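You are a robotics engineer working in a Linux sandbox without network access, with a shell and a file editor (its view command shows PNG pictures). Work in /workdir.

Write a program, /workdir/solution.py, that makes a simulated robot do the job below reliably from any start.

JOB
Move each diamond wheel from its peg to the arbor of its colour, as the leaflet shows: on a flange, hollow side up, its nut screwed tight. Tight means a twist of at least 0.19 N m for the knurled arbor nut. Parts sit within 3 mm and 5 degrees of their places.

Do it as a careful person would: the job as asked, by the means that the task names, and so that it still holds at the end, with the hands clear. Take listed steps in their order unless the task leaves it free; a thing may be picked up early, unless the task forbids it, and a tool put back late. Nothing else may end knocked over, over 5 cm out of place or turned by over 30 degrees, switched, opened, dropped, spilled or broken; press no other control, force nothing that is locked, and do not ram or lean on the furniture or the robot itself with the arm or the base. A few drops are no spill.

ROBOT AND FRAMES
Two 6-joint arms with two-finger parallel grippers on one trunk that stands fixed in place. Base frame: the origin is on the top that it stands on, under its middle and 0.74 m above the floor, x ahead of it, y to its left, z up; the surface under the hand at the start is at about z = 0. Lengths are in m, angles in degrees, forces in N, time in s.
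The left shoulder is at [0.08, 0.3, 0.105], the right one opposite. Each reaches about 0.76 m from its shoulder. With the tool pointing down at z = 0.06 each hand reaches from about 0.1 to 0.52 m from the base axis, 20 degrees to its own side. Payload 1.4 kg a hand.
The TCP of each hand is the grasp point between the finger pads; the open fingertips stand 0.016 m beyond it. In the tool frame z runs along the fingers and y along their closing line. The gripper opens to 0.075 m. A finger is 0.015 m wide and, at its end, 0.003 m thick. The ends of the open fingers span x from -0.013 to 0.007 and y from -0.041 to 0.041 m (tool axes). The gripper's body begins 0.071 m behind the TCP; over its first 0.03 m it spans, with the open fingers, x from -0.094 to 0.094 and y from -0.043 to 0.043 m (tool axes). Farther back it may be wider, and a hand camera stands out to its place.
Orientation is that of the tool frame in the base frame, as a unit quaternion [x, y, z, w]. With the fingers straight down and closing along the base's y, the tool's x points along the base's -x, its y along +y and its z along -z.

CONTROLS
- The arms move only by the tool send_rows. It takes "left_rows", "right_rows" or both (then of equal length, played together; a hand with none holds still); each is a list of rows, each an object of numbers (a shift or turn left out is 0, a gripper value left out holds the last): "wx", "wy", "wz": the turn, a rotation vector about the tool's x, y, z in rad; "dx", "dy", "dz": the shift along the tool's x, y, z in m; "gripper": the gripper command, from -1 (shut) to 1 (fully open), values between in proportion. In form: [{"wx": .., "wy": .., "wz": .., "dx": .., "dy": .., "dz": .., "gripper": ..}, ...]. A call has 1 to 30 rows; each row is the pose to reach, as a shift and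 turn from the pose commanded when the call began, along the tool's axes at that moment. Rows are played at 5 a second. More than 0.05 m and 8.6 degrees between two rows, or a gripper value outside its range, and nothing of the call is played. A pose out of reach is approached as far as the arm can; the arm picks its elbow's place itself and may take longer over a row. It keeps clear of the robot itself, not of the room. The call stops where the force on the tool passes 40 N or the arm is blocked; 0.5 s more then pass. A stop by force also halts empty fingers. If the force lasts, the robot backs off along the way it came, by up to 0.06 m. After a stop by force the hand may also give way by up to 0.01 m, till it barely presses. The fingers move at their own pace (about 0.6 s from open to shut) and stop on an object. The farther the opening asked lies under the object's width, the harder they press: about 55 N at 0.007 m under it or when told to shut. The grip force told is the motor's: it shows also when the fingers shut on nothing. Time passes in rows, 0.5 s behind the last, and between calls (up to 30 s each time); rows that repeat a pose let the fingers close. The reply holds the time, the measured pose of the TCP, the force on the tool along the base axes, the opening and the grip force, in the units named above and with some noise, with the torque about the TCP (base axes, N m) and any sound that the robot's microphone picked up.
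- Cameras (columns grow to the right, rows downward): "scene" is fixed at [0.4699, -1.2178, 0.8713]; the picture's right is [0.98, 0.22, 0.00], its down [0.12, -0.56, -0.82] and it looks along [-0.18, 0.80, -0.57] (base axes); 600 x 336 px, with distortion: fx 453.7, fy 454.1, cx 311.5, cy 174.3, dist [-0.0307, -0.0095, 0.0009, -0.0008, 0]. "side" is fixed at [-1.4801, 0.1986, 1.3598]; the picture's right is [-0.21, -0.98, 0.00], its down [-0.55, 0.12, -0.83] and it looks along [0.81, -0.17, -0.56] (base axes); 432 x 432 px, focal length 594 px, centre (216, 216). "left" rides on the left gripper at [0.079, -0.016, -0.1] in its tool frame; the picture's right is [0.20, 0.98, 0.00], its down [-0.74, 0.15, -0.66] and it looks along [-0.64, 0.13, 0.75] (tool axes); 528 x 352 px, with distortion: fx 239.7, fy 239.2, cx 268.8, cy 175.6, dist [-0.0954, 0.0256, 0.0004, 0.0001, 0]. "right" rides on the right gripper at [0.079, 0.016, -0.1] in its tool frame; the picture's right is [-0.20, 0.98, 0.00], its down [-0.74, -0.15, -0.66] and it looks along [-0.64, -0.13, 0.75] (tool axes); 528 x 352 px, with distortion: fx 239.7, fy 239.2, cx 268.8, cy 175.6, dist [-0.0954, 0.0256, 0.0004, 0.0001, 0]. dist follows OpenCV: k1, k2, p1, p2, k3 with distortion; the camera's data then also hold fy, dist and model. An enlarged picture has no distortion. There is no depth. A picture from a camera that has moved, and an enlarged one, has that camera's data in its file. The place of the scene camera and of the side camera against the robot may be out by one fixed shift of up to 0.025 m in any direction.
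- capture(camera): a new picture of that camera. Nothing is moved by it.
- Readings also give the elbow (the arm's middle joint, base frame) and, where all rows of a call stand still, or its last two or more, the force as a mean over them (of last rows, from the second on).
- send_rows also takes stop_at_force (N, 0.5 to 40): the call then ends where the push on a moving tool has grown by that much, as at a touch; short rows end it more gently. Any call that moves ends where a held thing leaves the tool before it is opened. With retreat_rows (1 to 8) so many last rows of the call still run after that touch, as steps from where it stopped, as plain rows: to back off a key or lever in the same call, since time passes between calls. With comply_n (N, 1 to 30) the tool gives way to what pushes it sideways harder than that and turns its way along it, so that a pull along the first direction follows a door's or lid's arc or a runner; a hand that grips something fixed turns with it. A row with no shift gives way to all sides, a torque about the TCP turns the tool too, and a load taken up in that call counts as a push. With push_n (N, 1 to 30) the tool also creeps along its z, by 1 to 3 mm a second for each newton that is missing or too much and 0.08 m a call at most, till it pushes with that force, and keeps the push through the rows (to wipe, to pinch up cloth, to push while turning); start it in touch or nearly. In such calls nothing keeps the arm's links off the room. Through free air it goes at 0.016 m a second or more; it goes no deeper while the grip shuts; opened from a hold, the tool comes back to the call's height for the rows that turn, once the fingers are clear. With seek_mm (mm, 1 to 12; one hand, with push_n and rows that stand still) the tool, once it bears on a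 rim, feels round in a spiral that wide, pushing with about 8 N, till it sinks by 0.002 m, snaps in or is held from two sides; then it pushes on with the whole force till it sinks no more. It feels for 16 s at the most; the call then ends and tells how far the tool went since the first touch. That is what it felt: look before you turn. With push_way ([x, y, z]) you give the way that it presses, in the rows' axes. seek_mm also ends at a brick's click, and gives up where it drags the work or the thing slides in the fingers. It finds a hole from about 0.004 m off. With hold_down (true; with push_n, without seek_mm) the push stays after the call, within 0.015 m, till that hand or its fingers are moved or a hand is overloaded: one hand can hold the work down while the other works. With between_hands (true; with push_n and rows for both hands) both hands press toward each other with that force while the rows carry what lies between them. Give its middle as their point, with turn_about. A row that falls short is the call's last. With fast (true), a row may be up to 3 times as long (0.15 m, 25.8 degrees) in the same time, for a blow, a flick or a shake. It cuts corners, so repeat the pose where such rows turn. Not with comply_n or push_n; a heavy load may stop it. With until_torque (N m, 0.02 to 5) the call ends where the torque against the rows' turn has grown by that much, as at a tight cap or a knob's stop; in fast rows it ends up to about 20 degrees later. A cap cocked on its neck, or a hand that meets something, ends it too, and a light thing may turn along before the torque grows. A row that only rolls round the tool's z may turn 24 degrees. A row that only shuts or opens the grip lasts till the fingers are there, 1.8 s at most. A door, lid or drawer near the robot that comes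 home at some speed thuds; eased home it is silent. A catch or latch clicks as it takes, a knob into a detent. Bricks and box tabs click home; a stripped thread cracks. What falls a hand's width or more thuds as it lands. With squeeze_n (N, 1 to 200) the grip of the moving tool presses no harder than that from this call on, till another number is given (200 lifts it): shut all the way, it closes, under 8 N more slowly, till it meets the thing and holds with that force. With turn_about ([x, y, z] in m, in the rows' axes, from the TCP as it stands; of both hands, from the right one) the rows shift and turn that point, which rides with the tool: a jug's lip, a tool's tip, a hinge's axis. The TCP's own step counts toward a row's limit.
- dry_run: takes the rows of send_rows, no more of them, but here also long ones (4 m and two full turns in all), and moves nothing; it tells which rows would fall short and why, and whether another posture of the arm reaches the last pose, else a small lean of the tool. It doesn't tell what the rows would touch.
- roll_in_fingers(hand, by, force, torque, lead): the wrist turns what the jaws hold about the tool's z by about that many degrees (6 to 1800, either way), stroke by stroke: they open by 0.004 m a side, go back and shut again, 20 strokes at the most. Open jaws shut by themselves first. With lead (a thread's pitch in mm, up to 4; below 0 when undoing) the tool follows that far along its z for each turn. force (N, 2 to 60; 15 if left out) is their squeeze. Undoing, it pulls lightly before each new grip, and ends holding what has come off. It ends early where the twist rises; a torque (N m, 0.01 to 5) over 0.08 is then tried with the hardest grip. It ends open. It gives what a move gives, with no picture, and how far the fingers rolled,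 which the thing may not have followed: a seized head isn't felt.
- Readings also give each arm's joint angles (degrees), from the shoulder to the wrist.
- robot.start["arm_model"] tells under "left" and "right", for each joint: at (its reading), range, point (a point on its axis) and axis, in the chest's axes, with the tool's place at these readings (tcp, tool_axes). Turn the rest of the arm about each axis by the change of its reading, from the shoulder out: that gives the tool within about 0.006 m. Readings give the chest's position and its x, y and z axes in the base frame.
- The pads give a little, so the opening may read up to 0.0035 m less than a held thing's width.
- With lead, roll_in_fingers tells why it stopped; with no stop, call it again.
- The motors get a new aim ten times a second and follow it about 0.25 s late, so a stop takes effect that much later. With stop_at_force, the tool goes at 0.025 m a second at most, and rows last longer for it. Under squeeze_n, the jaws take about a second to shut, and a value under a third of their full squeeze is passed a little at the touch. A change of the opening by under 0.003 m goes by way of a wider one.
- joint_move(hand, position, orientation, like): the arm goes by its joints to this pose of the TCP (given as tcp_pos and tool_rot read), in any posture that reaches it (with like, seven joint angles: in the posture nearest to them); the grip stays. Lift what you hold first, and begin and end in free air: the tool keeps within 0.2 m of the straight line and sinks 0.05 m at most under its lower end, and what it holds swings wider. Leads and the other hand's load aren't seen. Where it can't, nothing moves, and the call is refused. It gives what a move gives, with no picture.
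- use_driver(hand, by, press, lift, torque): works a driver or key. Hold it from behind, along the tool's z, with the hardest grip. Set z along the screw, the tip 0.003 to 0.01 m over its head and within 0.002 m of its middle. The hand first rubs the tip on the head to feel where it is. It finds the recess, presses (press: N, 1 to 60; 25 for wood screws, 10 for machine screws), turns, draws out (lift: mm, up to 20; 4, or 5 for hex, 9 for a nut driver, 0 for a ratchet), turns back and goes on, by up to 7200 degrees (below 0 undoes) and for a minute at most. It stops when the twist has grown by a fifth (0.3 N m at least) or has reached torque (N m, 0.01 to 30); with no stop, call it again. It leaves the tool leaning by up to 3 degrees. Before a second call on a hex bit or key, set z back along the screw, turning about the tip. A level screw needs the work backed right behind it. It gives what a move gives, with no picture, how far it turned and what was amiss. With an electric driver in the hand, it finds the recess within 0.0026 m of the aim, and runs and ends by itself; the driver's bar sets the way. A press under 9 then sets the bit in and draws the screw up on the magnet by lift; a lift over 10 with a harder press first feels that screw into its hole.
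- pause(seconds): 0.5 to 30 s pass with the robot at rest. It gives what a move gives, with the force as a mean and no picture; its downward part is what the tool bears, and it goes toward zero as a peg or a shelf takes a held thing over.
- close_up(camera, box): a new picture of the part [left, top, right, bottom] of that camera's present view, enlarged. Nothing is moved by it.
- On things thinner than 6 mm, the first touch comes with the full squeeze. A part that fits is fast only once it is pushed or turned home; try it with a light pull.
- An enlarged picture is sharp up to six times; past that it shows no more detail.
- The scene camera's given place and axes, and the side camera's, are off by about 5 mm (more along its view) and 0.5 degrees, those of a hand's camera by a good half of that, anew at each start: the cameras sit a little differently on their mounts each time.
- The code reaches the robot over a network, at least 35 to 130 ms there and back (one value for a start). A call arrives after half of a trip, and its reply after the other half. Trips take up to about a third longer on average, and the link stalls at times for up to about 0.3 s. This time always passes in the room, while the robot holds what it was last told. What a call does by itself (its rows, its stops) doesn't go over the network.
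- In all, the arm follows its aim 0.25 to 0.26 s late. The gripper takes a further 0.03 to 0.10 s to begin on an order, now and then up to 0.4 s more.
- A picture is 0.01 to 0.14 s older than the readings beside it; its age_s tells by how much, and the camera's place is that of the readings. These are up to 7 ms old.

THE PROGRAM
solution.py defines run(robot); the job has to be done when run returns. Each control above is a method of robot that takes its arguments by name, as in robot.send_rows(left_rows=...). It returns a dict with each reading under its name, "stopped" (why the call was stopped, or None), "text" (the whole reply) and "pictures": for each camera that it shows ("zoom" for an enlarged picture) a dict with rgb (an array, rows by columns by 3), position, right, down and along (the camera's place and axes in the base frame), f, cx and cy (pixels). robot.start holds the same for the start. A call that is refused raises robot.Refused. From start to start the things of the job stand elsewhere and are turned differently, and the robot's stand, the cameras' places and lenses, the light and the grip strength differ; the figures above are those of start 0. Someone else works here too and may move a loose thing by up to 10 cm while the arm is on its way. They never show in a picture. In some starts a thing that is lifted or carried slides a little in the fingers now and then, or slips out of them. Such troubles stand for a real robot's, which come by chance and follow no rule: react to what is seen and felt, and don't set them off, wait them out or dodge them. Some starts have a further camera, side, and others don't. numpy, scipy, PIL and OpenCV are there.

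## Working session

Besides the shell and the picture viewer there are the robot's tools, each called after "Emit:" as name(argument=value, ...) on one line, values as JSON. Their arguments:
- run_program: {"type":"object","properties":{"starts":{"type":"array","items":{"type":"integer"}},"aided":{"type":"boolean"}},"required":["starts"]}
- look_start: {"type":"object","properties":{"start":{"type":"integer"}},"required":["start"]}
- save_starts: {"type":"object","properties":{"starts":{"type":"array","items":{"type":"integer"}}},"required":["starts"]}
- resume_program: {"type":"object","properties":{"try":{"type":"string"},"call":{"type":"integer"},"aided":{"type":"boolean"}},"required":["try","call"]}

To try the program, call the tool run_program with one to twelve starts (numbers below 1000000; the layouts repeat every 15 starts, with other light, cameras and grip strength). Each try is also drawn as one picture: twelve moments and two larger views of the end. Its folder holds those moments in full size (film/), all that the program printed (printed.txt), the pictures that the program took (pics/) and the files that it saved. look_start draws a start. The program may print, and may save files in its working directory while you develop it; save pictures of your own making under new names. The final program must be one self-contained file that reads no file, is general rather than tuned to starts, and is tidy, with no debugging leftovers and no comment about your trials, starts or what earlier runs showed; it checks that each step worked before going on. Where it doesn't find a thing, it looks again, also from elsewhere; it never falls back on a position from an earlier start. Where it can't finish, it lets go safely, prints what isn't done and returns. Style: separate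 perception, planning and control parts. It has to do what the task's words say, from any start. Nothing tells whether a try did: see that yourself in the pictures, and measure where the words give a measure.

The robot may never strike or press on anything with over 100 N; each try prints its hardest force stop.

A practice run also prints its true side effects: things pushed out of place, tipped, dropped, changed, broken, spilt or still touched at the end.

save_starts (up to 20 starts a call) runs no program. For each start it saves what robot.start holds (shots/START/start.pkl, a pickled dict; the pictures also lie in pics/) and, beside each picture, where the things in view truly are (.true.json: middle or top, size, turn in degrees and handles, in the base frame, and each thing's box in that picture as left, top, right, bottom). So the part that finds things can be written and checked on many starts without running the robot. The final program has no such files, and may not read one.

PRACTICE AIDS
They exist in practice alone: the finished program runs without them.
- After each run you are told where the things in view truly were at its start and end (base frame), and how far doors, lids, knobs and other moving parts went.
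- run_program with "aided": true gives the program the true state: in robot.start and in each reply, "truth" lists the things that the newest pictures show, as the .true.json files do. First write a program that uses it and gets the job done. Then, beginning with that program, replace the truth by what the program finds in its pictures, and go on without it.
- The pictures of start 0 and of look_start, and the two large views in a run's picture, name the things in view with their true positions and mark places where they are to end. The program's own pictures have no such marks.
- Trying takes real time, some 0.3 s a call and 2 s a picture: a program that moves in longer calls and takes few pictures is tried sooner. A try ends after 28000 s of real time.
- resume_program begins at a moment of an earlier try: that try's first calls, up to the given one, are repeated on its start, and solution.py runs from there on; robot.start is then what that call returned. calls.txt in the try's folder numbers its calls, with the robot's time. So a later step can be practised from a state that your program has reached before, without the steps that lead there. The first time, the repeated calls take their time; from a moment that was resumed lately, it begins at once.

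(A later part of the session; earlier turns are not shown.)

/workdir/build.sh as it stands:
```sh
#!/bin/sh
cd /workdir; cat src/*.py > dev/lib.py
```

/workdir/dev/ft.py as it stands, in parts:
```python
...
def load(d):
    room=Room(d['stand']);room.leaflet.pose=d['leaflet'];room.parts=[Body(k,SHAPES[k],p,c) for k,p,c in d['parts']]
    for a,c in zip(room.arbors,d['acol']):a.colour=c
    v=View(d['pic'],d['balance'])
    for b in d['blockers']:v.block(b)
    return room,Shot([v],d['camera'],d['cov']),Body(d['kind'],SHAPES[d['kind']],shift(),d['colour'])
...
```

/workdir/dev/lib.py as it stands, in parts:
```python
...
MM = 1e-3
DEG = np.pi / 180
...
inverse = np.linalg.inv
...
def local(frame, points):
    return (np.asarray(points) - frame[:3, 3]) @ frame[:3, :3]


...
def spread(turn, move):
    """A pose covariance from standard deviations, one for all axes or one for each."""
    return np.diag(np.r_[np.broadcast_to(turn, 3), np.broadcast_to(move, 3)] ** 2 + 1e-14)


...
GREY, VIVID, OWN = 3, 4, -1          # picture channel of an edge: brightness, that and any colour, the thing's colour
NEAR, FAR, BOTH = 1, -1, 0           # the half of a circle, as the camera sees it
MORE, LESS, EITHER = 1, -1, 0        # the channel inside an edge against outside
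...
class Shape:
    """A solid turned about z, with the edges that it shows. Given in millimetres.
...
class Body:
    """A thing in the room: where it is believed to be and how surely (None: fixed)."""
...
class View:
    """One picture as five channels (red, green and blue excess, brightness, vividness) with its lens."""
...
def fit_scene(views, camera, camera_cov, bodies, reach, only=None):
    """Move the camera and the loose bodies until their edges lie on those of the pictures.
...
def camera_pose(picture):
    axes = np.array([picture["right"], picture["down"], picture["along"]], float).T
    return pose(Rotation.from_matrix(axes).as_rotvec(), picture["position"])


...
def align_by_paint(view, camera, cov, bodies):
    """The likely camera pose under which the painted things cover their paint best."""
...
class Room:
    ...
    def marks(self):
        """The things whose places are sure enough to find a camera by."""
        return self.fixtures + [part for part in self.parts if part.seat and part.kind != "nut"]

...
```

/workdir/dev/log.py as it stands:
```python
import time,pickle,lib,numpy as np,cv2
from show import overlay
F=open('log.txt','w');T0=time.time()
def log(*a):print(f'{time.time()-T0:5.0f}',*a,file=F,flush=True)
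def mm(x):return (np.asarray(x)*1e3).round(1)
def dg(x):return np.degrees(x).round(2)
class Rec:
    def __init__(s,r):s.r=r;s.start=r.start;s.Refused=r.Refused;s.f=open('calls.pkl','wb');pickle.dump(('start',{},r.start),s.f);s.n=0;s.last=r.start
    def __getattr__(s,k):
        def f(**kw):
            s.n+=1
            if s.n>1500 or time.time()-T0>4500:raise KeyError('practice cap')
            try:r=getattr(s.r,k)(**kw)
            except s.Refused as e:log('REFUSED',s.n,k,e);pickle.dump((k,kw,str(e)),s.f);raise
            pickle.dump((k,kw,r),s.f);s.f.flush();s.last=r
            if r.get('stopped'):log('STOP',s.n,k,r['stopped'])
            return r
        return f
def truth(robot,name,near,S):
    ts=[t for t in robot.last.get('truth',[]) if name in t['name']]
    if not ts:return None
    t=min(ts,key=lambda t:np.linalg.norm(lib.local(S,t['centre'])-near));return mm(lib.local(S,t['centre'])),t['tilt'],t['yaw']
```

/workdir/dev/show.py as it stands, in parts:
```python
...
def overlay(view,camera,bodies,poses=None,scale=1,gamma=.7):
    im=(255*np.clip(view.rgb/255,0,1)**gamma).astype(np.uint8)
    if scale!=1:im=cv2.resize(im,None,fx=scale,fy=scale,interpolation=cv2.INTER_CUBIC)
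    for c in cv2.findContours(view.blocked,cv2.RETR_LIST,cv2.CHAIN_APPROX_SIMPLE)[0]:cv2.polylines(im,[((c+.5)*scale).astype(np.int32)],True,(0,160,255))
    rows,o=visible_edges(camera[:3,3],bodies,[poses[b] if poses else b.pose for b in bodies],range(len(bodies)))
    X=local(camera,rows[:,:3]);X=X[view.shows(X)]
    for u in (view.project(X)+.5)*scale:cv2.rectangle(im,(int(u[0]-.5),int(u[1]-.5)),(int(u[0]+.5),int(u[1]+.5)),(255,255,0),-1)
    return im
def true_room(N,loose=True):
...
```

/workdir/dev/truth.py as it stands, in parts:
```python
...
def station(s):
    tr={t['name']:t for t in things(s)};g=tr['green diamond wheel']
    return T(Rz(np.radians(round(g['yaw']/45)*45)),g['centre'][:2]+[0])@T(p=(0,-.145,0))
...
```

```bash
cd /workdir && cat src/20_shapes.py src/30_pictures.py
```

```text
# ----------------------------------------------------------------- perception: shapes

COLOURS = ("red", "green", "blue")
GREY, VIVID, OWN = 3, 4, -1          # picture channel of an edge: brightness, that and any colour, the thing's colour
NEAR, FAR, BOTH = 1, -1, 0           # the half of a circle, as the camera sees it
MORE, LESS, EITHER = 1, -1, 0        # the channel inside an edge against outside


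def edge_rows(points, tangents, outwards, channel, sense):
    """Edge samples, one a row: point, tangent, outward direction, channel, sense."""
    columns = np.broadcast_arrays(points, tangents, outwards)
    return np.c_[np.hstack(columns), np.tile([channel, sense], (len(points), 1))]


def line_rows(a, b, outward, channel, sense, count):
    a, b = np.asarray(a, float), np.asarray(b, float)
    along = np.linspace(0.1, 0.9, count)[:, None]
    return edge_rows(a + along * (b - a), unit(b - a), outward, channel, sense)


def turned_rows(frame, rows):
    """Edge rows of a frame, given in the frame's parent."""
    vectors = (rows[:, :9].reshape(-1, 3) @ frame[:3, :3].T).reshape(-1, 9)
    return np.c_[vectors[:, :3] + frame[:3, 3], vectors[:, 3:], rows[:, 9:]]


class Shape:
    """A solid turned about z, with the edges that it shows. Given in millimetres.

    tubes: (inner radius, outer radius, bottom, top) make up the solid;
    rings: (radius, height, half, channel, sense) are circular edges seen from above them;
    under: the same for those seen from below;
    walls: (radius, bottom, top, channel, sense) show as two outlines each;
    lines: ready edge rows of straight edges.
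    """

    def __init__(self, tubes=(), rings=(), under=(), walls=(), lines=()):
        self.tubes = np.reshape(tubes, (-1, 4)) * MM
        self.rings, self.under, self.walls, self.lines = rings, under, walls, list(lines)
        self.radius = self.tubes[:, 1].max(initial=0)
        self.height = self.tubes[:, 3].max(initial=0)
        self.skin = np.reshape([circle(12) * radius * share + UP * z for _, radius, bottom, top in self.tubes
                                for share, z in ((1, bottom), (1, top), (0.55, bottom))], (-1, 3))

    def edges(self, eye):
        rows = [np.zeros((0, 11)), *self.lines]
        rings = [r for r in self.rings if eye[2] > r[1] * MM] + [r for r in self.under if eye[2] < r[1] * MM]
        for radius, z, half, channel, sense in rings:
            out = circle(int(24 + 1.2 * radius))
            out = out[half * (out @ eye - radius * MM) >= 0]
            rows.append(edge_rows((out * radius + UP * z) * MM, np.cross(UP, out), out, channel, sense))
        for radius, bottom, top, channel, sense in self.walls:
            if length(eye[:2]) > 1.5 * radius * MM:
                for side in (1, -1):
                    angle = np.arctan2(eye[1], eye[0]) + side * np.arccos(radius * MM / length(eye[:2]))
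                    out = np.array([np.cos(angle), np.sin(angle), 0])
                    ends = [(out * radius + UP * z) * MM for z in (bottom, top)]
                    rows.append(line_rows(*ends, out, channel, sense, int(2 + (top - bottom) / 4)))
        return np.vstack(rows)

    def hides(self, points, eye, grow=-0.6 * MM):
        """Which points lie behind the solid, grown by that much."""
        hidden = np.zeros(len(points), bool)
        ray = eye - points
        rise = np.where(abs(ray[:, 2]) < 1e-9, 1e-9, ray[:, 2])
        closest = -(points[:, :2] * ray[:, :2]).sum(1) / ((ray[:, :2] ** 2).sum(1) + 1e-12)
        for inner, outer, bottom, top in self.tubes:
            ends = [np.clip((z - points[:, 2]) / rise, 0, 1) for z in (bottom - grow, top + grow)]
            first, last = np.minimum(*ends), np.maximum(*ends)
            radii = [length(points[:, :2] + ray[:, :2] * t[:, None])
                     for t in (first, last, np.clip(closest, first, last))]
            through_wall = (np.maximum(radii[0], radii[1]) > inner - grow) | (inner == 0)
            hidden |= (last > first) & (radii[2] < outer + grow) & through_wall
        return hidden

    def distance(self, points):
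        radius, z = length(points[..., :2]), points[..., 2]
        best = np.full(radius.shape, np.inf)
        for inner, outer, bottom, top in self.tubes:
            across = np.maximum(radius - outer, inner - radius) if inner else radius - outer
            best = np.minimum(best, corner_distance(np.stack([across, np.maximum(z - top, bottom - z)], -1)))
        return best


def corner_distance(beyond):
    """Signed distance from a solid, given how far a point lies beyond its faces."""
    return length(np.maximum(beyond, 0)) + np.minimum(beyond.max(-1), 0)


def rectangle_rows(x, y, z, channel, sense, spacing):
    corners = np.array([(x[0], y[0], z), (x[1], y[0], z), (x[1], y[1], z), (x[0], y[1], z)]) * MM
    return [line_rows(a, b, np.cross(unit(b - a), UP), channel, sense, 2 + int(length(b - a) / MM / spacing))
            for a, b in zip(corners, np.roll(corners, -1, 0))]


BENCH_LOW, BENCH_HIGH, WALL_Y = np.array([-0.54, -0.33]), np.array([0.5, 0.45]), 0.47
PITCH = 130 * MM                     # between neighbouring arbors, and pegs
PEG_ROW = 145 * MM
THREAD_TOP, THREAD_LEAD, STUD_TOP = 55 * MM, 1.5 * MM, 67 * MM
PEG_SEAT = 24 * MM

ARBOR = Shape(
    tubes=[(0, 36, 12, 15), (0, 17, 15, 28), (0, 10, 28, 66)],
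    rings=[(36, 15, FAR, OWN, MORE), (36, 12.5, NEAR, OWN, MORE), (16.8, 27.7, FAR, OWN, LESS),
           (8.4, 66.9, BOTH, GREY, EITHER)],
    walls=[(9.9, 30, 64, GREY, EITHER)],
    lines=rectangle_rows((-35, 35), (-53.4, -38.8), 12, OWN, MORE, 6))
PEG = Shape(
    tubes=[(0, 20, 8, 24), (0, 9, 24, 39.5)],
    rings=[(8.2, 40, BOTH, GREY, EITHER)])
PLATES = Shape(lines=rectangle_rows((-200, 200), (-55, 55), 11.5, GREY, EITHER, 12))
FLANGE = Shape(
    tubes=[(11, 25, 0, 14)],
    rings=[(24.8, 13.8, FAR, GREY, EITHER), (24.5, 14, NEAR, GREY, EITHER), (11.25, 13.8, BOTH, GREY, EITHER),
           (25, 0.3, NEAR, GREY, EITHER), (11, 0.3, FAR, GREY, EITHER)],
    under=[(24.8, 0.3, BOTH, GREY, EITHER), (11.25, 0.3, BOTH, GREY, EITHER), (25, 13.8, NEAR, GREY, EITHER)],
    walls=[(25, 1, 13, GREY, EITHER)])
WHEEL = Shape(
    tubes=[(11, 37.5, 0, 8), (30.5, 37.5, 8, 28)],
    rings=[(37.3, 27.8, FAR, GREY, EITHER), (37.3, 26, NEAR, OWN, LESS), (37.3, 0.2, NEAR, OWN, MORE),
           (30.5, 28, NEAR, OWN, MORE), (30.5, 26, FAR, OWN, MORE), (11, 8, NEAR, OWN, LESS)],
    under=[(37.3, 0.2, FAR, OWN, MORE), (37.3, 26, NEAR, OWN, MORE), (11, 0, BOTH, GREY, EITHER)],
    walls=[(37.3, 1, 25, OWN, MORE)])
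NUT = Shape(
    tubes=[(0, 17, 0, 4), (0, 14, 4, 26), (0, 19, 26, 44)],
    rings=[(18.8, 43.4, FAR, VIVID, EITHER), (18, 43.9, NEAR, GREY, LESS), (18.7, 43.2, NEAR, GREY, MORE),
           (18.9, 26.7, NEAR, VIVID, EITHER), (16.9, 0.3, NEAR, VIVID, LESS), (16.9, 3.4, FAR, VIVID, LESS)],
    under=[(19, 43.5, NEAR, VIVID, LESS), (19, 26.5, FAR, VIVID, LESS), (16.8, 0.2, FAR, VIVID, EITHER),
           (16.9, 3.4, NEAR, VIVID, EITHER), (11, 0, BOTH, GREY, EITHER)],
    walls=[(19, 27, 42, VIVID, LESS), (14, 5, 25, VIVID, LESS)])
SHAPES = {"flange": FLANGE, "wheel": WHEEL, "nut": NUT}                   # in the leaflet's order
SEATS = {"flange": 28 * MM, "wheel": 42 * MM, "nut": 50 * MM}             # their heights on an arbor
LEAFLET_SIZE = np.array([210, 98, 268]) * MM        # half width, half depth, height
LEAFLET_FACE = hinge(0, 60 * DEG, (0, -96 * MM, 6 * MM))
LEAFLET = Shape(lines=[turned_rows(LEAFLET_FACE, rows)
                       for rows in rectangle_rows((-210, 210), (0, 303), 0, GREY, MORE, 12)])


def finger_shape(opening):
    """The outlines of both fingertips in the tool's frame."""
    tip, tip_outer, knee = (6.2, 0, 15.3), (6.2, 2.8, 15.3), (8.5, 6.3, -14.3)
    heel, spine = (-5.2, 0, 14.8), (-21, -0.4, -6)
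    outline = [(tip, tip_outer, (1, 0, 1), 10), (tip_outer, knee, (0, 1, 0), 14),
               (tip, heel, (0, -1, 0), 6), (heel, spine, (0, -1, 0), 10)]
    rows = []
    for side, (a, b, out, count) in itertools.product((1, -1), outline):
        mirror, offset = np.array([1, side, 1]), np.array([0, side * opening / 2, 0])
        rows.append(line_rows(mirror * a * MM + offset, mirror * b * MM + offset, mirror * out, GREY, LESS, count))
    return Shape(lines=rows)


def gripper_hulls(opening):
    """Convex pieces that cover what the hand camera sees of its own gripper."""
    def slab(front, back, thickness, z):
        return list(itertools.product((front, back), (-1, thickness), [z]))
    knee = slab(9.5, -29, 7.5, -14)
    pieces = [slab(7, -6, 4, 16.5) + knee, knee + slab(10, -70, 28, -66)]
    body = [itertools.product((-94, -14), (-half, half), (-110, front)) for half, front in ((52, -52), (95, -75))]
    return [np.array(piece) * (1, side, 1) * MM + (0, side * opening / 2, 0)
            for piece in pieces for side in (1, -1)] + [np.array(list(box)) * MM for box in body]


class Body:
    """A thing in the room: where it is believed to be and how surely (None: fixed)."""

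    def __init__(self, kind, shape, frame, colour=None, cov=None):
        self.kind, self.shape, self.pose, self.colour, self.cov = kind, shape, frame, colour, cov
        self.held = self.tight = False
        self.seat = None             # the peg or arbor that it is on

    @property
    def at(self):
        return self.pose[:3, 3]

    @property
    def middle(self):
        return carry(self.pose, UP * self.shape.height / 2)

    def __str__(self):
        return self.kind if self.colour is None else f"{COLOURS[self.colour]} {self.kind}"


# --------------------------------------------------------------- perception: pictures

class View:
    """One picture as five channels (red, green and blue excess, brightness, vividness) with its lens."""

    def __init__(self, picture, balance=None):
        rgb = cv2.GaussianBlur(np.asarray(picture["rgb"], np.float32), (0, 0), 0.7)
        if balance is None:
            some = rgb[::4, ::4].reshape(-1, 3) + 1
            balance = np.median(some / some.mean(1, keepdims=True), 0)
        rgb = rgb / balance
        grey = rgb.mean(2, keepdims=True)
        self.balance, self.rgb = balance, rgb
        vivid = grey[..., 0] + 2 * np.maximum(np.ptp(rgb, 2) - 8, 0)
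        self.channels = np.dstack([1.5 * (rgb - grey), grey, vivid]).astype(np.float32)
        self.size = np.array(rgb.shape[1::-1])
        self.focal = np.array([picture["f"], picture.get("fy", picture["f"])])
        self.centre = np.array([picture["cx"], picture["cy"]]) - 0.5
        self.distortion = picture.get("dist")
        self.blocked, self.blockers = np.zeros(rgb.shape[:2], np.uint8), []

    def project(self, points):
        """Pixels of points in the camera's frame."""
        flat = np.clip(points[..., :2] / np.maximum(points[..., 2:], 1e-6), -3, 3)
        if self.distortion is not None:
            k1, k2, p1, p2, k3 = self.distortion
            x, y = flat[..., 0], flat[..., 1]
            r2 = np.minimum(x * x + y * y, 2.2)
            gain = 1 + r2 * (k1 + r2 * (k2 + r2 * k3))
            flat = np.stack([x * gain + 2 * p1 * x * y + p2 * (r2 + 2 * x * x),
                             y * gain + 2 * p2 * x * y + p1 * (r2 + 2 * y * y)], -1)
        return flat * self.focal + self.centre

    def block(self, points):
        """Mark the outline of a convex piece, in the camera's frame, as of no use."""
        if points[:, 2].min() > 0.005:
            self.blockers.append(points)
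            cv2.fillConvexPoly(self.blocked, cv2.convexHull(self.project(points).round().astype(np.int32)), 1)

    def shows(self, points, border=4):
        pixels = self.project(points)
        inside = ((pixels >= border) & (pixels <= self.size - 1 - border)).all(-1) & (points[..., 2] > 0.02)
        index = np.clip(pixels.round().astype(int), 0, self.size - 1)
        return inside & (self.blocked[index[..., 1], index[..., 0]] == 0)

    def painted(self):
        """For each pixel and colour, how surely it is paint of that colour (0 to 1)."""
        others = np.maximum(np.roll(self.rgb, 1, 2), np.roll(self.rgb, 2, 2))
        purity = (self.rgb - others) / (self.rgb + 20)
        return np.clip((purity - (0.14, 0.05, 0.09)) / 0.08, 0, 1).astype(np.float32)


def sample(image, pixels):
    """Bilinear values of an image at an array of pixels; zero outside."""
    flat = pixels.reshape(-1, 2).astype(np.float32)
    grid = np.resize(flat, (len(flat) // 1024 + 1, 1024, 2))
    values = cv2.remap(image, grid, None, cv2.INTER_LINEAR)
    return values.reshape((-1,) + image.shape[2:])[:len(flat)].reshape(pixels.shape[:-1] + image.shape[2:])


Marks = namedtuple("Marks", "owner point normal offset strength pixel")
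Fit = namedtuple("Fit", "camera camera_cov poses support count evidence")
Evidence = namedtuple("Evidence", "camera information pull")


def visible_edges(eye, bodies, poses, wanted):
    """Edge rows of the wanted bodies that nothing known hides, and each row's body."""
    rows, owners = [np.zeros((0, 11))], []
    for i in wanted:
        edges = turned_rows(poses[i], bodies[i].shape.edges(local(poses[i], eye)))
        edges[edges[:, 9] == OWN, 9] = bodies[i].colour
        rows.append(edges)
        owners += [i] * len(edges)
    rows, owners = np.vstack(rows), np.array(owners, int)
    rays, seen = unit(rows[:, :3] - eye), np.ones(len(rows), bool)
    for i, (body, frame) in enumerate(zip(bodies, poses)):
        middle = carry(frame, UP * body.shape.height / 2) - eye
        near = middle @ middle - (rays @ middle) ** 2 < body.shape.radius ** 2 + (0.6 * body.shape.height) ** 2
        if near.any():
            grow = np.where(owners[near] == i, -0.6 * MM, 2 * MM) if body.held else -0.6 * MM
            seen[near] &= ~body.shape.hides(local(frame, rows[near, :3]), local(frame, eye), grow)
    return rows[seen], owners[seen]


def edge_normals(eye, rows):
    """The direction across each edge as the eye sees it, pointing out of its body."""
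    normals = unit(np.cross(rows[:, :3] - eye, rows[:, 3:6]))
    return normals * np.where((normals * rows[:, 6:9]).sum(1) < 0, -1, 1)[:, None]


def find_marks(views, camera, rows, owners, reach, least_pixels=2.0):
    """For each edge sample, the nearest strong edge across it, in the sharpest view of it."""
    points, normals = rows[:, :3], edge_normals(camera[:3, 3], rows)
    seen, across = local(camera, points), normals @ camera[:3, :3]
    offset, strength, pixel = np.zeros((3, len(rows)))
    steps = np.linspace(-1, 1, 25)
    for view in views[::-1]:
        pick = np.flatnonzero((pixel == 0) & view.shows(seen, 6))
        if not len(pick):
            continue
        middle = view.project(seen[pick])
        way = (view.project(seen[pick] + across[pick] * MM) - middle) / MM
        pixel[pick] = 1 / length(way)
        window = np.maximum(reach, least_pixels * pixel[pick])[:, None]
        half = np.maximum(window / 12, 0.9 * pixel[pick, None])
        each, channel, sense = np.arange(len(pick)), rows[pick, 9].astype(int), rows[pick, 10:]
        places = [middle[:, None] + (window * steps + s * half)[..., None] * way[:, None] for s in (-1, 1)]
        inner, outer = (sample(view.channels, np.clip(p, 2, view.size - 3))[each, :, channel] for p in places)
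        rise = np.where(sense == EITHER, abs(inner - outer), (inner - outer) * sense)
        peaks = (rise[:, 1:-1] >= rise[:, :-2]) & (rise[:, 1:-1] > rise[:, 2:])
        best = np.argmax(peaks * rise[:, 1:-1] * np.exp(-1.2 * steps[1:-1] ** 2), 1)
        before, top, after = (rise[each, best + k] for k in range(3))
        finer = np.clip(0.5 * (before - after) / np.minimum(before - 2 * top + after, -1e-6), -1, 1)
        offset[pick] = window[:, 0] * (steps[best + 1] + finer / 12)
        strength[pick] = peaks[each, best] * np.maximum(top, 0) ** 2 / (top ** 2 + 4.0 ** 2)
    used = pixel > 0
    return Marks(*(a[used] for a in (owners, points, normals, offset, strength, pixel)))


def fit_scene(views, camera, camera_cov, bodies, reach, only=None):
    """Move the camera and the loose bodies until their edges lie on those of the pictures.

    Both keep to their priors. Held bodies ride with the camera. The evidence is what the
    edges alone say about the camera; support is each body's share of edges that were met.
    """
    wanted = [i for i, body in enumerate(bodies) if only is None or body in only]
    free = [i for i in wanted if bodies[i].cov is not None]
    size = 6 + 6 * len(free)
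    prior, moved = np.zeros((size, size)), np.zeros(size)
    for k, cov in enumerate([camera_cov] + [bodies[i].cov for i in free]):
        prior[6 * k:6 * k + 6, 6 * k:6 * k + 6] = inverse(cov)
    first_camera, poses = camera, [body.pose for body in bodies]
    rounds = 3 + int(np.log(max(reach / MM, 1)) / np.log(1.45))
    for window in np.maximum(reach / 1.45 ** np.arange(rounds), MM):
        marks = find_marks(views, camera, *visible_edges(camera[:3, 3], bodies, poses, wanted), window)
        slope = np.zeros((len(marks.owner), size))
        standing = ~np.array([body.held for body in bodies])[marks.owner]
        slope[standing, :6] = -np.c_[np.cross(marks.point - camera[:3, 3], marks.normal), marks.normal][standing]
        for k, i in enumerate(free, 1):
            own = marks.owner == i
            lever = marks.point[own] - poses[i][:3, 3]
            slope[own, 6 * k:6 * k + 6] = np.c_[np.cross(lever, marks.normal[own]), marks.normal[own]]
        noise = np.hypot(0.8 * marks.pixel, 0.3 * MM + 0.2 * window)
        scale = np.maximum(window / 3.5, 0.5 * marks.pixel)
        step = np.zeros(size)
        for slack in (3, 1.5, 1, 1):
            weight = marks.strength / noise ** 2 / (1 + ((marks.offset - slope @ step) / (slack * scale)) ** 2)
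            information = slope.T * weight @ slope
            step = np.linalg.solve(information + prior, slope.T @ (weight * marks.offset) - prior @ moved)
        moved += step
        camera = nudge(first_camera, moved[:6])
        poses = [body.pose for body in bodies]
        for k, i in enumerate(free, 1):
            poses[i] = nudge(poses[i], moved[6 * k:6 * k + 6])
        poses = [camera @ inverse(first_camera) @ p if body.held else p for body, p in zip(bodies, poses)]
    cov = inverse(information + prior)
    evidence = Evidence(camera, inverse(cov[:6, :6]) - prior[:6, :6], prior[:6, :6] @ moved[:6])
    marks = find_marks(views, camera, *visible_edges(camera[:3, 3], bodies, poses, wanted), 3 * MM, 3.5)
    met = marks.strength * (abs(marks.offset) < np.maximum(0.8 * MM, 0.9 * marks.pixel))
    count = np.bincount(marks.owner, minlength=len(bodies))
    support = np.bincount(marks.owner, met, len(bodies)) / np.maximum(count, 1)
    return Fit(camera, cov[:6, :6], *(dict(zip(bodies, each)) for each in (poses, support, count)), evidence)
```

```bash
cd /workdir && python - <<'P'
import cv2,numpy as np
ims=[]
for n in ['052_zoom','272_zoom','459_left','503_zoom','650_zoom','651_zoom']:
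    i=cv2.imread(f'runs/029_start121/pics/{n}.png');print(i.shape)
    ims.append(cv2.resize(i,(528,352),interpolation=cv2.INTER_AREA))
cv2.imwrite('/tmp/a.png',np.vstack([np.hstack(ims[i:i+3]) for i in (0,3)]))
P
cat dev/wrap.py
```

```text
(354, 528, 3)
(354, 528, 3)
(352, 528, 3)
(354, 528, 3)
(354, 528, 3)
(354, 528, 3)
"""Logging wrapper round the library."""
import os,sys,time,re,traceback
import lib
from lib import *
from log import *
import truth as TR
from show import overlay
np.set_printoptions(suppress=True,linewidth=220)
G={}
def true_parts(robot):
    S=G['S'];out=[]
    for t in robot.last.get('truth',[]):
        for k in('flange','wheel','nut'):
            if k in t['name']:out.append((k,local(S,t['centre']),t.get('tilt'),t.get('yaw')))
    return out
def near_truth(part):
    ts=[t for t in true_parts(G['robot']) if t[0]==part.kind]
    if not ts or part.pose is None:return ''
    t=min(ts,key=lambda t:length(t[1]-part.middle))
    return f'true-seen {mm(t[1]-part.middle)} tilt {t[2]} yaw {t[3]}'
def wrap(cls,name,before=None,after=None):
    f=getattr(cls,name)
    def g(*a,**k):
        t=time.process_time();b=before(*a,**k) if before else None
        r=f(*a,**k)
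        if after:after(r,b,time.process_time()-t,*a,**k)
        return r
    setattr(cls,name,g)
def L(*a):
    G['t']=G['robot'].last.get('time',G.get('t',0));log(f"#{G['robot'].n} t{G['t']:.0f}",re.sub(' +',' ',' '.join(map(str,a)).replace('np.float64','').replace('array','')))
def snap(tag,room):
    sh=G['shot'];n=G['robot'].n
    cv2.imwrite(f'o/{n:04}_{tag}.jpg',np.hstack([cv2.resize(overlay(v,sh.camera,room.bodies()),(528,352)) for v in sh.views])[...,::-1])
def install():
    os.makedirs('o',exist_ok=True)
    def a_follow(r,j,t,arm,c,*a,**k):L('  mv',arm.name[0],dg(c[-1]-j).round(1),'err',dg(arm.joints-c[-1]).round(1),mm(arm.tool[:3,3]-arm.model.tool(c[-1])[:3,3]),'F',G['robot'].last[arm.name+'_force'],'tw',round(arm.twist,2),'w',mm(arm.opening))
    wrap(Arm,'follow',lambda arm,*a,**k:arm.joints,a_follow)
    wrap(Arm,'set_jaws',None,lambda r,b,t,arm,o,**k:L('  jaws',mm(o),mm(arm.opening)))
    wrap(Arm,'trim',None,lambda r,b,t,arm,p,target,*a:L(' trim',r,mm(carry(arm.tool,p)-target)))
    wrap(Mover,'route',None,lambda r,b,t,m,s,g,*a,**k:L(' route',None if r is None else len(r),dg(g).round(0),f'{t:.1f}s'))
    wrap(Arm,'rehearse',None,lambda r,b,t,arm,c:r or L(' REHEARSAL failed',dg(arm.mover.shunned[-1]).round(0)))
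    wrap(Room,'lose',lambda room,p:L(' LOSE',p,mm(p.at),sys._getframe(2).f_code.co_name,near_truth(p)))
    wrap(lib,'find_leaflet',None,lambda r,b,t,s,near,span:r is not None and abs(r-near).max()>0 and L(' leaflet',mm(r[:2,3]),dg(r[1,0])))
    wrap(Eyes,'examine',None,lambda r,b,t,*a:r[0]>.5 and L(' examined',round(r[0],2)))
    def a_look(sh,b,t,eyes,arm,focus=None):
        G['shot']=sh;g=gap(b[0],sh.camera);L(' look',arm.name[0],len(arm.model.sightings)>b[1],dg(g[:3]),mm(g[3:]),f'{t:.1f}s')
    wrap(Eyes,'look',lambda e,arm,focus=None:(arm.model.expect(arm.reading,arm.sense)[0],len(arm.model.sightings)),a_look)
    wrap(Eyes,'study_fingers',None,lambda r,b,t,e,arm:L(' fingers',r,dg(arm.model.values[6:12]),mm(arm.model.values[27:])))
    def a_fit(r,b,t,*a,**k):G['support']=r[0]
    wrap(Eyes,'best_fit',None,a_fit)
    def a_measure(r,b,t,e,arm,part):
        L('MEASURE',part,r,round(G['support'],2),mm(part.at),'moved',mm(part.at-b),'lean',dg(lean(part.pose)),'seat',part.seat,near_truth(part));snap('measure',e.room)
    wrap(Eyes,'measure',lambda e,arm,part:part.at.copy(),a_measure)
    def a_load(r,b,t,e,arm,*a):
        part=arm.load[0];g=gap(b,arm.load[1]);L('LOAD',part,r,round(G['support'],2),mm(part.at),'slip',dg(g[:3]),mm(g[3:]),'lean',dg(lean(part.pose)),near_truth(part));snap('load',e.room)
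    wrap(Eyes,'measure_load',lambda e,arm,*a:arm.load[1],a_load)
    def a_ident(r,b,t,e,shot,part,spot):
        trial=Body(part.kind,part.shape,r[1],part.colour)
        L(' ident',part,mm(spot),round(r[0],2),None if r[1] is None else (mm(trial.at),dg(lean(r[1]))),near_truth(trial),f'{t:.1f}s')
        if r[1] is not None:cv2.imwrite(f"o/{G['robot'].n:04}_ident.jpg",overlay(shot.views[-1],shot.camera,[trial])[...,::-1])
    wrap(Eyes,'identify',None,a_ident)
    def a_search(r,b,t,e,name,shot):G['shot']=shot;L('SEARCH missing',[str(p) for p in e.room.missing],f'{t:.1f}s');snap('search',e.room)
    wrap(Eyes,'search',None,a_search)
    def a_plan(r,b,t,room,arms,part,arbor):
        L('PLAN',part,mm(part.at),'->',arbor,None if r is None else (r.arm.name,round(r.cost,2),dg(r.pick.grip.tilt),mm(r.pick.opening),dg(r.pick.joints).round(0),mm(r.goal.pose[:3,3])),f'{t:.1f}s')
    wrap(lib,'plan_transfer',None,a_plan)
    for n in('reach_for','drag','take','put','thread_on','lower','screw'):
        wrap(Skills,n,(lambda n:lambda *a,**k:L('==',n))(n))
    wrap(Skills,'test_twist',None,lambda r,b,t,*a:L('TWIST',r))
    def b_step(job,*a):
        L('STEP',*a);r=job.robot
        for o in [job,job.eyes]+job.arms:o.robot=None
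        try:pickle.dump(job,open(f'o/{r.n:04}_job.pkl','wb'))
        finally:
            for o in [job,job.eyes]+job.arms:o.robot=r
    wrap(Job,'step',b_step);wrap(Job,'recover',b_step)
    def say(*a):
        if sys.exc_info()[0] in(ValueError,IndexError,np.linalg.LinAlgError):L(traceback.format_exc())
        L('PRINT',*a);G.setdefault('said',{}).setdefault(re.sub(r'Setback: |stopped in row \d+ \(\w+ hand\): |; the commanded.*|the \w+ arm was stopped: ','',a[0])[:60],[]).append(G['robot'].n)
    lib.print=say
def begin(robot):
    robot=G['robot']=Rec(robot);N=int(re.search(r'start(\d+)',os.getcwd()).group(1));G['S']=TR.station(N);G['N']=N
    install();import stress;stress.install(G,L,N);return robot
def run(robot):
    robot=begin(robot)
    try:lib.run(robot)
    except Exception:
        L(traceback.format_exc());print(traceback.format_exc()[-60:])
    L('END');print(*[f'{k} {v[:4]}x{len(v)};' for k,v in G.get('said',{}).items()],'calls',robot.n,'real',round(time.time()-T0),'cpu',round(time.process_time()))
def resume(robot,run,n,kind,steps):
    robot=begin(robot);robot.n=n
    job=pickle.load(open(f'/workdir/runs/{run}/o/{n:04}_job.pkl','rb'))
    for o in [job,job.eyes]+job.arms:o.robot=robot
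    try:
        if job.working.load:job.attempt(job.recover)
        for _ in range(steps):
            if job.undone(kind):job.attempt(job.step,kind)
    except Exception:
        L(traceback.format_exc());print(traceback.format_exc()[-300:])
    L('END');print(*[f'{k} {v[:4]}x{len(v)};' for k,v in G.get('said',{}).items()])
```

View /tmp/a.png

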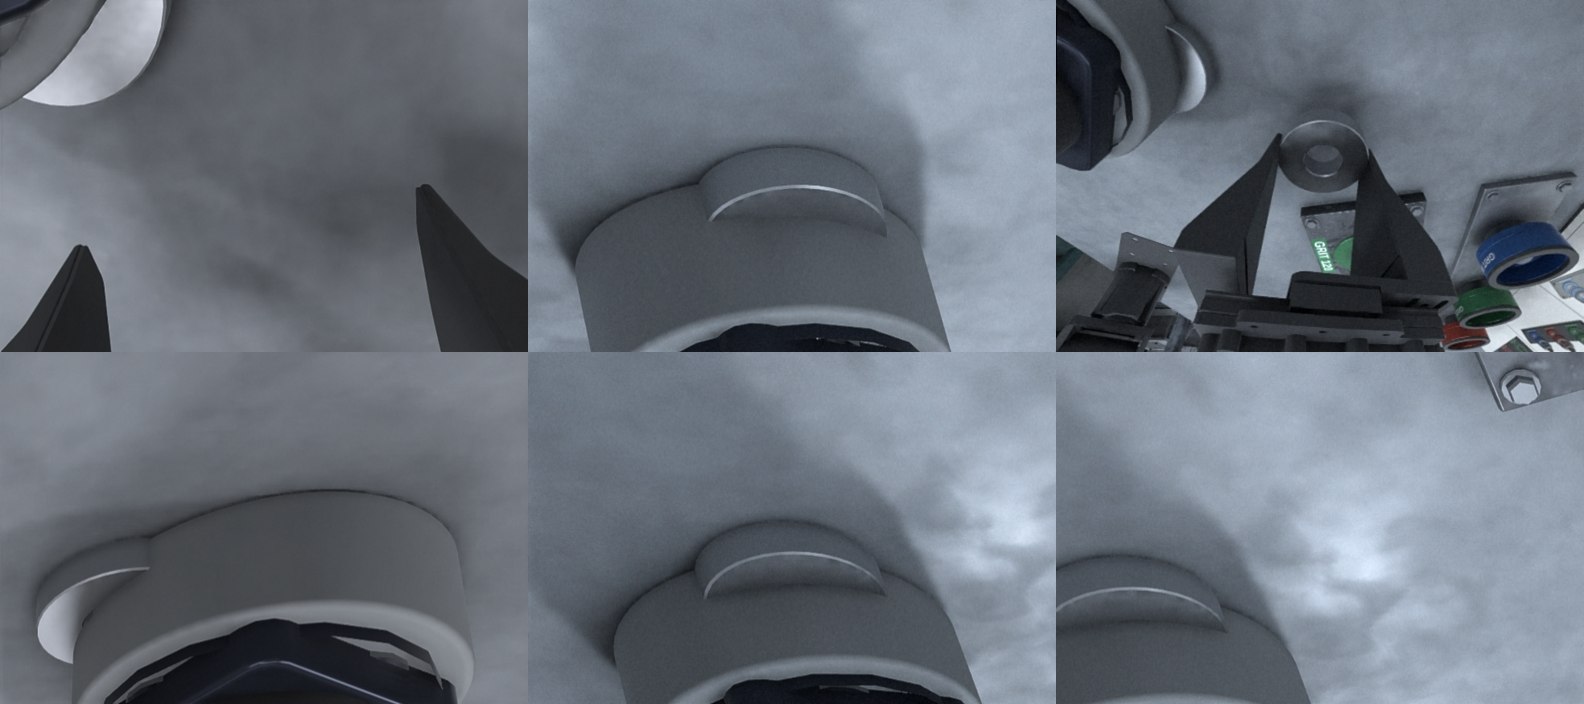

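```bash
cd /workdir && cat src/10_geometry.py | sed -n 40,102p; cat src/15_kinematics.py; sed -n 1,85p src/40_calibration.py | grep -n "def \|class " ; cat dev/truth.py | head -40; cat dev/log.py; cat dev/show.py | head -30
```

```text
    """Poses turned about one coordinate axis (0, 1 or 2)."""
    out = np.tile(np.eye(4), np.shape(angle) + (1, 1))
    i, j = (axis + 1) % 3, (axis + 2) % 3
    out[..., i, i] = out[..., j, j] = np.cos(angle)
    out[..., j, i] = np.sin(angle)
    out[..., i, j] = -out[..., j, i]
    out[..., :3, 3] = at
    return out


def shift(x=0.0, y=0.0, z=0.0):
    return hinge(2, 0.0, (x, y, z))


inverse = np.linalg.inv


def carry(frame, points):
    """Points of a frame, given in the frame's parent."""
    return np.asarray(points) @ frame[:3, :3].T + frame[:3, 3]


def local(frame, points):
    return (np.asarray(points) - frame[:3, 3]) @ frame[:3, :3]


def nudge(frame, step):
    """Turn a frame about its own origin by step[:3] and shift it by step[3:]."""
    step = np.asarray(step)
    out = pose(step[..., :3]) @ frame
    out[..., :3, 3] = frame[..., :3, 3] + step[..., 3:]
    return out


def gap(a, b):
    """The step that nudges a into b."""
    turn = b[..., :3, :3] @ np.swapaxes(a[..., :3, :3], -1, -2)
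    vector = Rotation.from_matrix(turn.reshape(-1, 3, 3)).as_rotvec().reshape(turn.shape[:-1])
    return np.concatenate([vector, b[..., :3, 3] - a[..., :3, 3]], -1)


def length(vectors):
    return np.linalg.norm(vectors, axis=-1)


def unit(vectors):
    return vectors / (length(vectors)[..., None] + 1e-12)


def lean(frame):
    """The angle between a frame's z axis and the vertical."""
    return np.arccos(np.clip(frame[..., 2, 2], -1, 1))


def circle(count):
    angle = np.linspace(0, 2 * np.pi, count, endpoint=False)
    return np.stack([np.cos(angle), np.sin(angle), 0 * angle], -1)


def spread(turn, move):
    """A pose covariance from standard deviations, one for all axes or one for each."""
    return np.diag(np.r_[np.broadcast_to(turn, 3), np.broadcast_to(move, 3)] ** 2 + 1e-14)


# ------------------------------------------------------------------------- kinematics

# Each joint's axis and its place on the link before it.
JOINTS = ((2, (0, 0, 0)), (1, (0.02, 0, 0.105)), (1, (0, 0, 0.264)),
          (1, (-0.06, 0, 0.245)), (0, (0, 0, 0.074)), (2, (0, 0, 0)))
JOINT_LOW = np.array([-148, -88, 29, -88, -88, -118]) * DEG
JOINT_HIGH = np.array([148, 118, 175, 88, 88, 118]) * DEG
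WRIST_TO_TOOL = shift(0.044, 0, 0.1663)
FEET = {"left": shift(0.06, 0.3), "right": shift(0.06, -0.3)}
MIDDLE_POSTURE = np.array([0, 25, 74, 81, 0, 0]) * DEG      # here the tool is close to where it is read
FULL_OPENING = 75 * MM


def link_poses(joints):
    """The poses of five links and of the tool in the frame of the arm's foot."""
    steps = (hinge(axis, joints[..., i], at) for i, (axis, at) in enumerate(JOINTS))
    frames = list(itertools.accumulate(steps, np.matmul))
    return frames[:5] + [frames[5] @ WRIST_TO_TOOL]


def solve_joints(tool):
    """The joints for tool poses, elbow up; out of reach, the elbow comes out below its range."""
    wrist = (tool @ inverse(WRIST_TO_TOOL))[..., :3, 3]
    swing = np.arctan2(wrist[..., 1], wrist[..., 0])
    turned = hinge(2, -swing) @ tool
    pitch = np.arctan2(turned[..., 0, 2], turned[..., 2, 2]) % (2 * np.pi)
    side = -np.arcsin(np.clip(turned[..., 1, 2], -1, 1))
    rolled = hinge(0, -side) @ hinge(1, -pitch) @ turned
    shoulder, upper, fore, hand = (np.array(at) for _, at in JOINTS[1:5])
    out = length(wrist[..., :2]) - shoulder[0] - hand[2] * np.sin(pitch)
    up = wrist[..., 2] - shoulder[2] - hand[2] * np.cos(pitch)
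    a, b = length(upper), length(fore)
    bend = np.arccos(np.clip((out ** 2 + up ** 2 - a ** 2 - b ** 2) / (2 * a * b), -1, 1))
    lift = np.arctan2(out, up) - np.arctan2(b * np.sin(bend), a + b * np.cos(bend))
    elbow = bend - np.arctan2(fore[0], fore[2])
    roll = np.arctan2(rolled[..., 1, 0], rolled[..., 0, 0])
    return np.stack([swing, lift, elbow, pitch - lift - elbow, side, roll], -1)


def joint_room(joints):
    """How far the tightest joint is from the end of its range."""
    return np.minimum(joints - JOINT_LOW, JOINT_HIGH - joints).min(-1)


def tool_reading(reply, hand):
    return pose(Rotation.from_quat(reply[f"{hand}_tool_rot"]).as_rotvec(), reply[f"{hand}_tcp_pos"])
4:class Calibration:
18:    def __init__(self, foot, mount):
25:    def zeros(self):
29:    def sag(joints):
34:    def joints(self, reading, sense, values=None):
38:    def links(self, joints, values=None):
44:    def tool(self, joints):
47:    def lens(self, values=None):
51:    def joints_for(self, tool):
56:    def cameras(self, reading, sense):
64:    def expect(self, reading, sense):
69:    def learn(self, reading, sense, evidence):
from base import *
import json,glob
def things(s):
    d={}
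    for f in [f for k in range(s%15,200,15) for f in glob.glob(f'/workdir/shots/{k}/pics/*.true.json')]:
        for t in json.load(open(f))['things']:
            if not any(t['name']==u['name'] and np.linalg.norm(np.subtract(t['centre'],u['centre']))<.005 for u in d.values()):d[(t['name'],tuple(t['centre']))]=t
    return list(d.values())
def station(s):
    tr={t['name']:t for t in things(s)};g=tr['green diamond wheel']
    return T(Rz(np.radians(round(g['yaw']/45)*45)),g['centre'][:2]+[0])@T(p=(0,-.145,0))
def start(s):return pickle.load(open(f'/workdir/shots/{s}/start.pkl','rb'))
def calls(run):
    f=open(sorted(glob.glob(f'/workdir/runs/{run}*/calls.pkl'),key=len)[0],'rb');out=[]
    while True:
        try:out.append(pickle.load(f))
        except (EOFError,pickle.UnpicklingError):return out
def commands(C,h):
    import lib
    cmd=None;out=[]
    for n,(k,kw,r) in enumerate(C):
        if isinstance(r,str):continue
        if k=='joint_move' and kw['hand']==h:cmd=T(Ro.from_quat(kw['orientation']).as_matrix(),kw['position']);P=[cmd]
        elif k=='send_rows' and h+'_rows' in kw:P=[cmd@T(ex([w['wx'],w['wy'],w['wz']]),[w['dx'],w['dy'],w['dz']]) for w in kw[h+'_rows']];cmd=P[-1]
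        else:continue
        out.append((n,r['time'],lib.solve_joints(inv(lib.FEET[h])@np.array(P)),lib.solve_joints(inv(lib.FEET[h])@readT(h,r)),readq(h,r),r))
    return out
import time,pickle,lib,numpy as np,cv2
from show import overlay
F=open('log.txt','w');T0=time.time()
def log(*a):print(f'{time.time()-T0:5.0f}',*a,file=F,flush=True)
def mm(x):return (np.asarray(x)*1e3).round(1)
def dg(x):return np.degrees(x).round(2)
class Rec:
    def __init__(s,r):s.r=r;s.start=r.start;s.Refused=r.Refused;s.f=open('calls.pkl','wb');pickle.dump(('start',{},r.start),s.f);s.n=0;s.last=r.start
    def __getattr__(s,k):
        def f(**kw):
            s.n+=1
            if s.n>1500 or time.time()-T0>4500:raise KeyError('practice cap')
            try:r=getattr(s.r,k)(**kw)
            except s.Refused as e:log('REFUSED',s.n,k,e);pickle.dump((k,kw,str(e)),s.f);raise
            pickle.dump((k,kw,r),s.f);s.f.flush();s.last=r
            if r.get('stopped'):log('STOP',s.n,k,r['stopped'])
            return r
        return f
def truth(robot,name,near,S):
    ts=[t for t in robot.last.get('truth',[]) if name in t['name']]
    if not ts:return None
    t=min(ts,key=lambda t:np.linalg.norm(lib.local(S,t['centre'])-near));return mm(lib.local(S,t['centre'])),t['tilt'],t['yaw']
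from lib import *
from base import sheet
def overlay(view,camera,bodies,poses=None,scale=1,gamma=.7):
    im=(255*np.clip(view.rgb/255,0,1)**gamma).astype(np.uint8)
    if scale!=1:im=cv2.resize(im,None,fx=scale,fy=scale,interpolation=cv2.INTER_CUBIC)
    for c in cv2.findContours(view.blocked,cv2.RETR_LIST,cv2.CHAIN_APPROX_SIMPLE)[0]:cv2.polylines(im,[((c+.5)*scale).astype(np.int32)],True,(0,160,255))
    rows,o=visible_edges(camera[:3,3],bodies,[poses[b] if poses else b.pose for b in bodies],range(len(bodies)))
    X=local(camera,rows[:,:3]);X=X[view.shows(X)]
    for u in (view.project(X)+.5)*scale:cv2.rectangle(im,(int(u[0]-.5),int(u[1]-.5)),(int(u[0]+.5),int(u[1]+.5)),(255,255,0),-1)
    return im
def true_room(N,loose=True):
    import truth as TR
    S=TR.station(N);room=Room(inverse(S));tr=TR.things(N)
    room.leaflet.pose=[inverse(S)@hinge(2,t['yaw']*DEG,t['centre'][:2]+[0]) for t in tr if 'magazine leaflet' in t['name']][0]
    for a,c in zip(room.arbors,(1,0,2)):a.colour=c
    for peg,c in zip(room.pegs,(2,1,0)):
        w=Body('wheel',WHEEL,shift(z=PEG_SEAT)@peg.pose,c,SEATED);w.seat=peg;room.parts.append(w)
    for t in tr:
        for k,sh in(('flange',FLANGE),('nut',NUT)):
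            if loose and k in t['name']:room.parts.append(Body(k,sh,shift(*local(S,t['centre'])[:2]),None,LOOSE))
    return room
```

```bash
cd /workdir && ./build.sh >/dev/null; cd dev && cat > pics.py <<'P'
from lib import *
import json,glob
def pic(run,n):
    f=glob.glob(f'/workdir/runs/{run}/pics/{n:03}_*.png')[0]
    j=json.load(open(f[:-3]+'json'));j['rgb']=cv2.imread(f)[...,::-1];j['name']=f.split('_')[-1][:-4];return j
P
cat > t1.py <<'P'
from pics import *
from show import *
import truth as TR
run='029_start121';room=true_room(121);S=inverse(TR.station(121))
ims=[]
for w,z in((4,10),(100,113),(270,272),(648,650),(500,503),(464,464)):
    W,Z=pic(run,w),pic(run,z)
    views=[View(W),View(Z)];cam=S@camera_pose(W);cov=spread(3*DEG,19*MM)
    bodies=room.marks()
    cam=align_by_paint(views[0],cam,cov,bodies)
    fit=fit_scene(views,cam,cov,bodies,6*MM);fit=fit_scene(views,fit.camera,cov,bodies,2*MM)
    print([round(fit.support[b],2) for b in bodies],local(room.stand,fit.camera[:3,3]))
    FOOT=Shape(tubes=[(0,50,0,45)],rings=[(50,0,NEAR,GREY,EITHER),(50,45,BOTH,GREY,EITHER)],walls=[(50,1,44,GREY,EITHER)])
    b=Body('foot',FOOT,room.stand)
    ims.append(cv2.resize(overlay(views[1],fit.camera,[b]+bodies),(528,352)))
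cv2.imwrite('/tmp/a.png',np.vstack([np.hstack(ims[i:i+3]) for i in (0,3)])[...,::-1])
P
python t1.py
```

```text
[np.float64(0.71), np.float64(0.47), np.float64(0.23), np.float64(0.99), np.float64(0.86), np.float64(0.99), np.float64(0.62), np.float64(0.7), np.float64(0.58), np.float64(0.69)] [-0.6471  0.2307  0.8178]
[np.float64(0.59), np.float64(0.48), np.float64(0.45), np.float64(0.51), np.float64(0.47), np.float64(0.19), np.float64(0.78), np.float64(0.73), np.float64(0.56), np.float64(0.42)] [-1.3791  0.4891  1.2777]
[np.float64(0.66), np.float64(0.75), np.float64(0.66), np.float64(0.0), np.float64(0.0), np.float64(0.0), np.float64(0.56), np.float64(0.0), np.float64(0.0), np.float64(0.0)] [0.2962 0.207  0.2358]
[np.float64(0.69), np.float64(0.14), np.float64(0.21), np.float64(0.0), np.float64(0.0), np.float64(0.0), np.float64(0.29), np.float64(0.0), np.float64(0.0), np.float64(0.0)] [0.3435 0.1534 0.3293]
[np.float64(0.82), np.float64(0.0), np.float64(0.0), np.float64(0.93), np.float64(0.0), np.float64(0.0), np.float64(0.9), np.float64(0.78), np.float64(0.0), np.float64(0.0)] [ 0.2648 -0.2254  0.3015]
[np.float64(0.46), np.float64(0.11), np.float64(0.01), np.float64(0.99), np.float64(0.0), np.float64(0.0), np.float64(0.25), np.float64(0.64), np.float64(0.5), np.float64(0.54)] [0.0889 0.0966 0.1462]
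```

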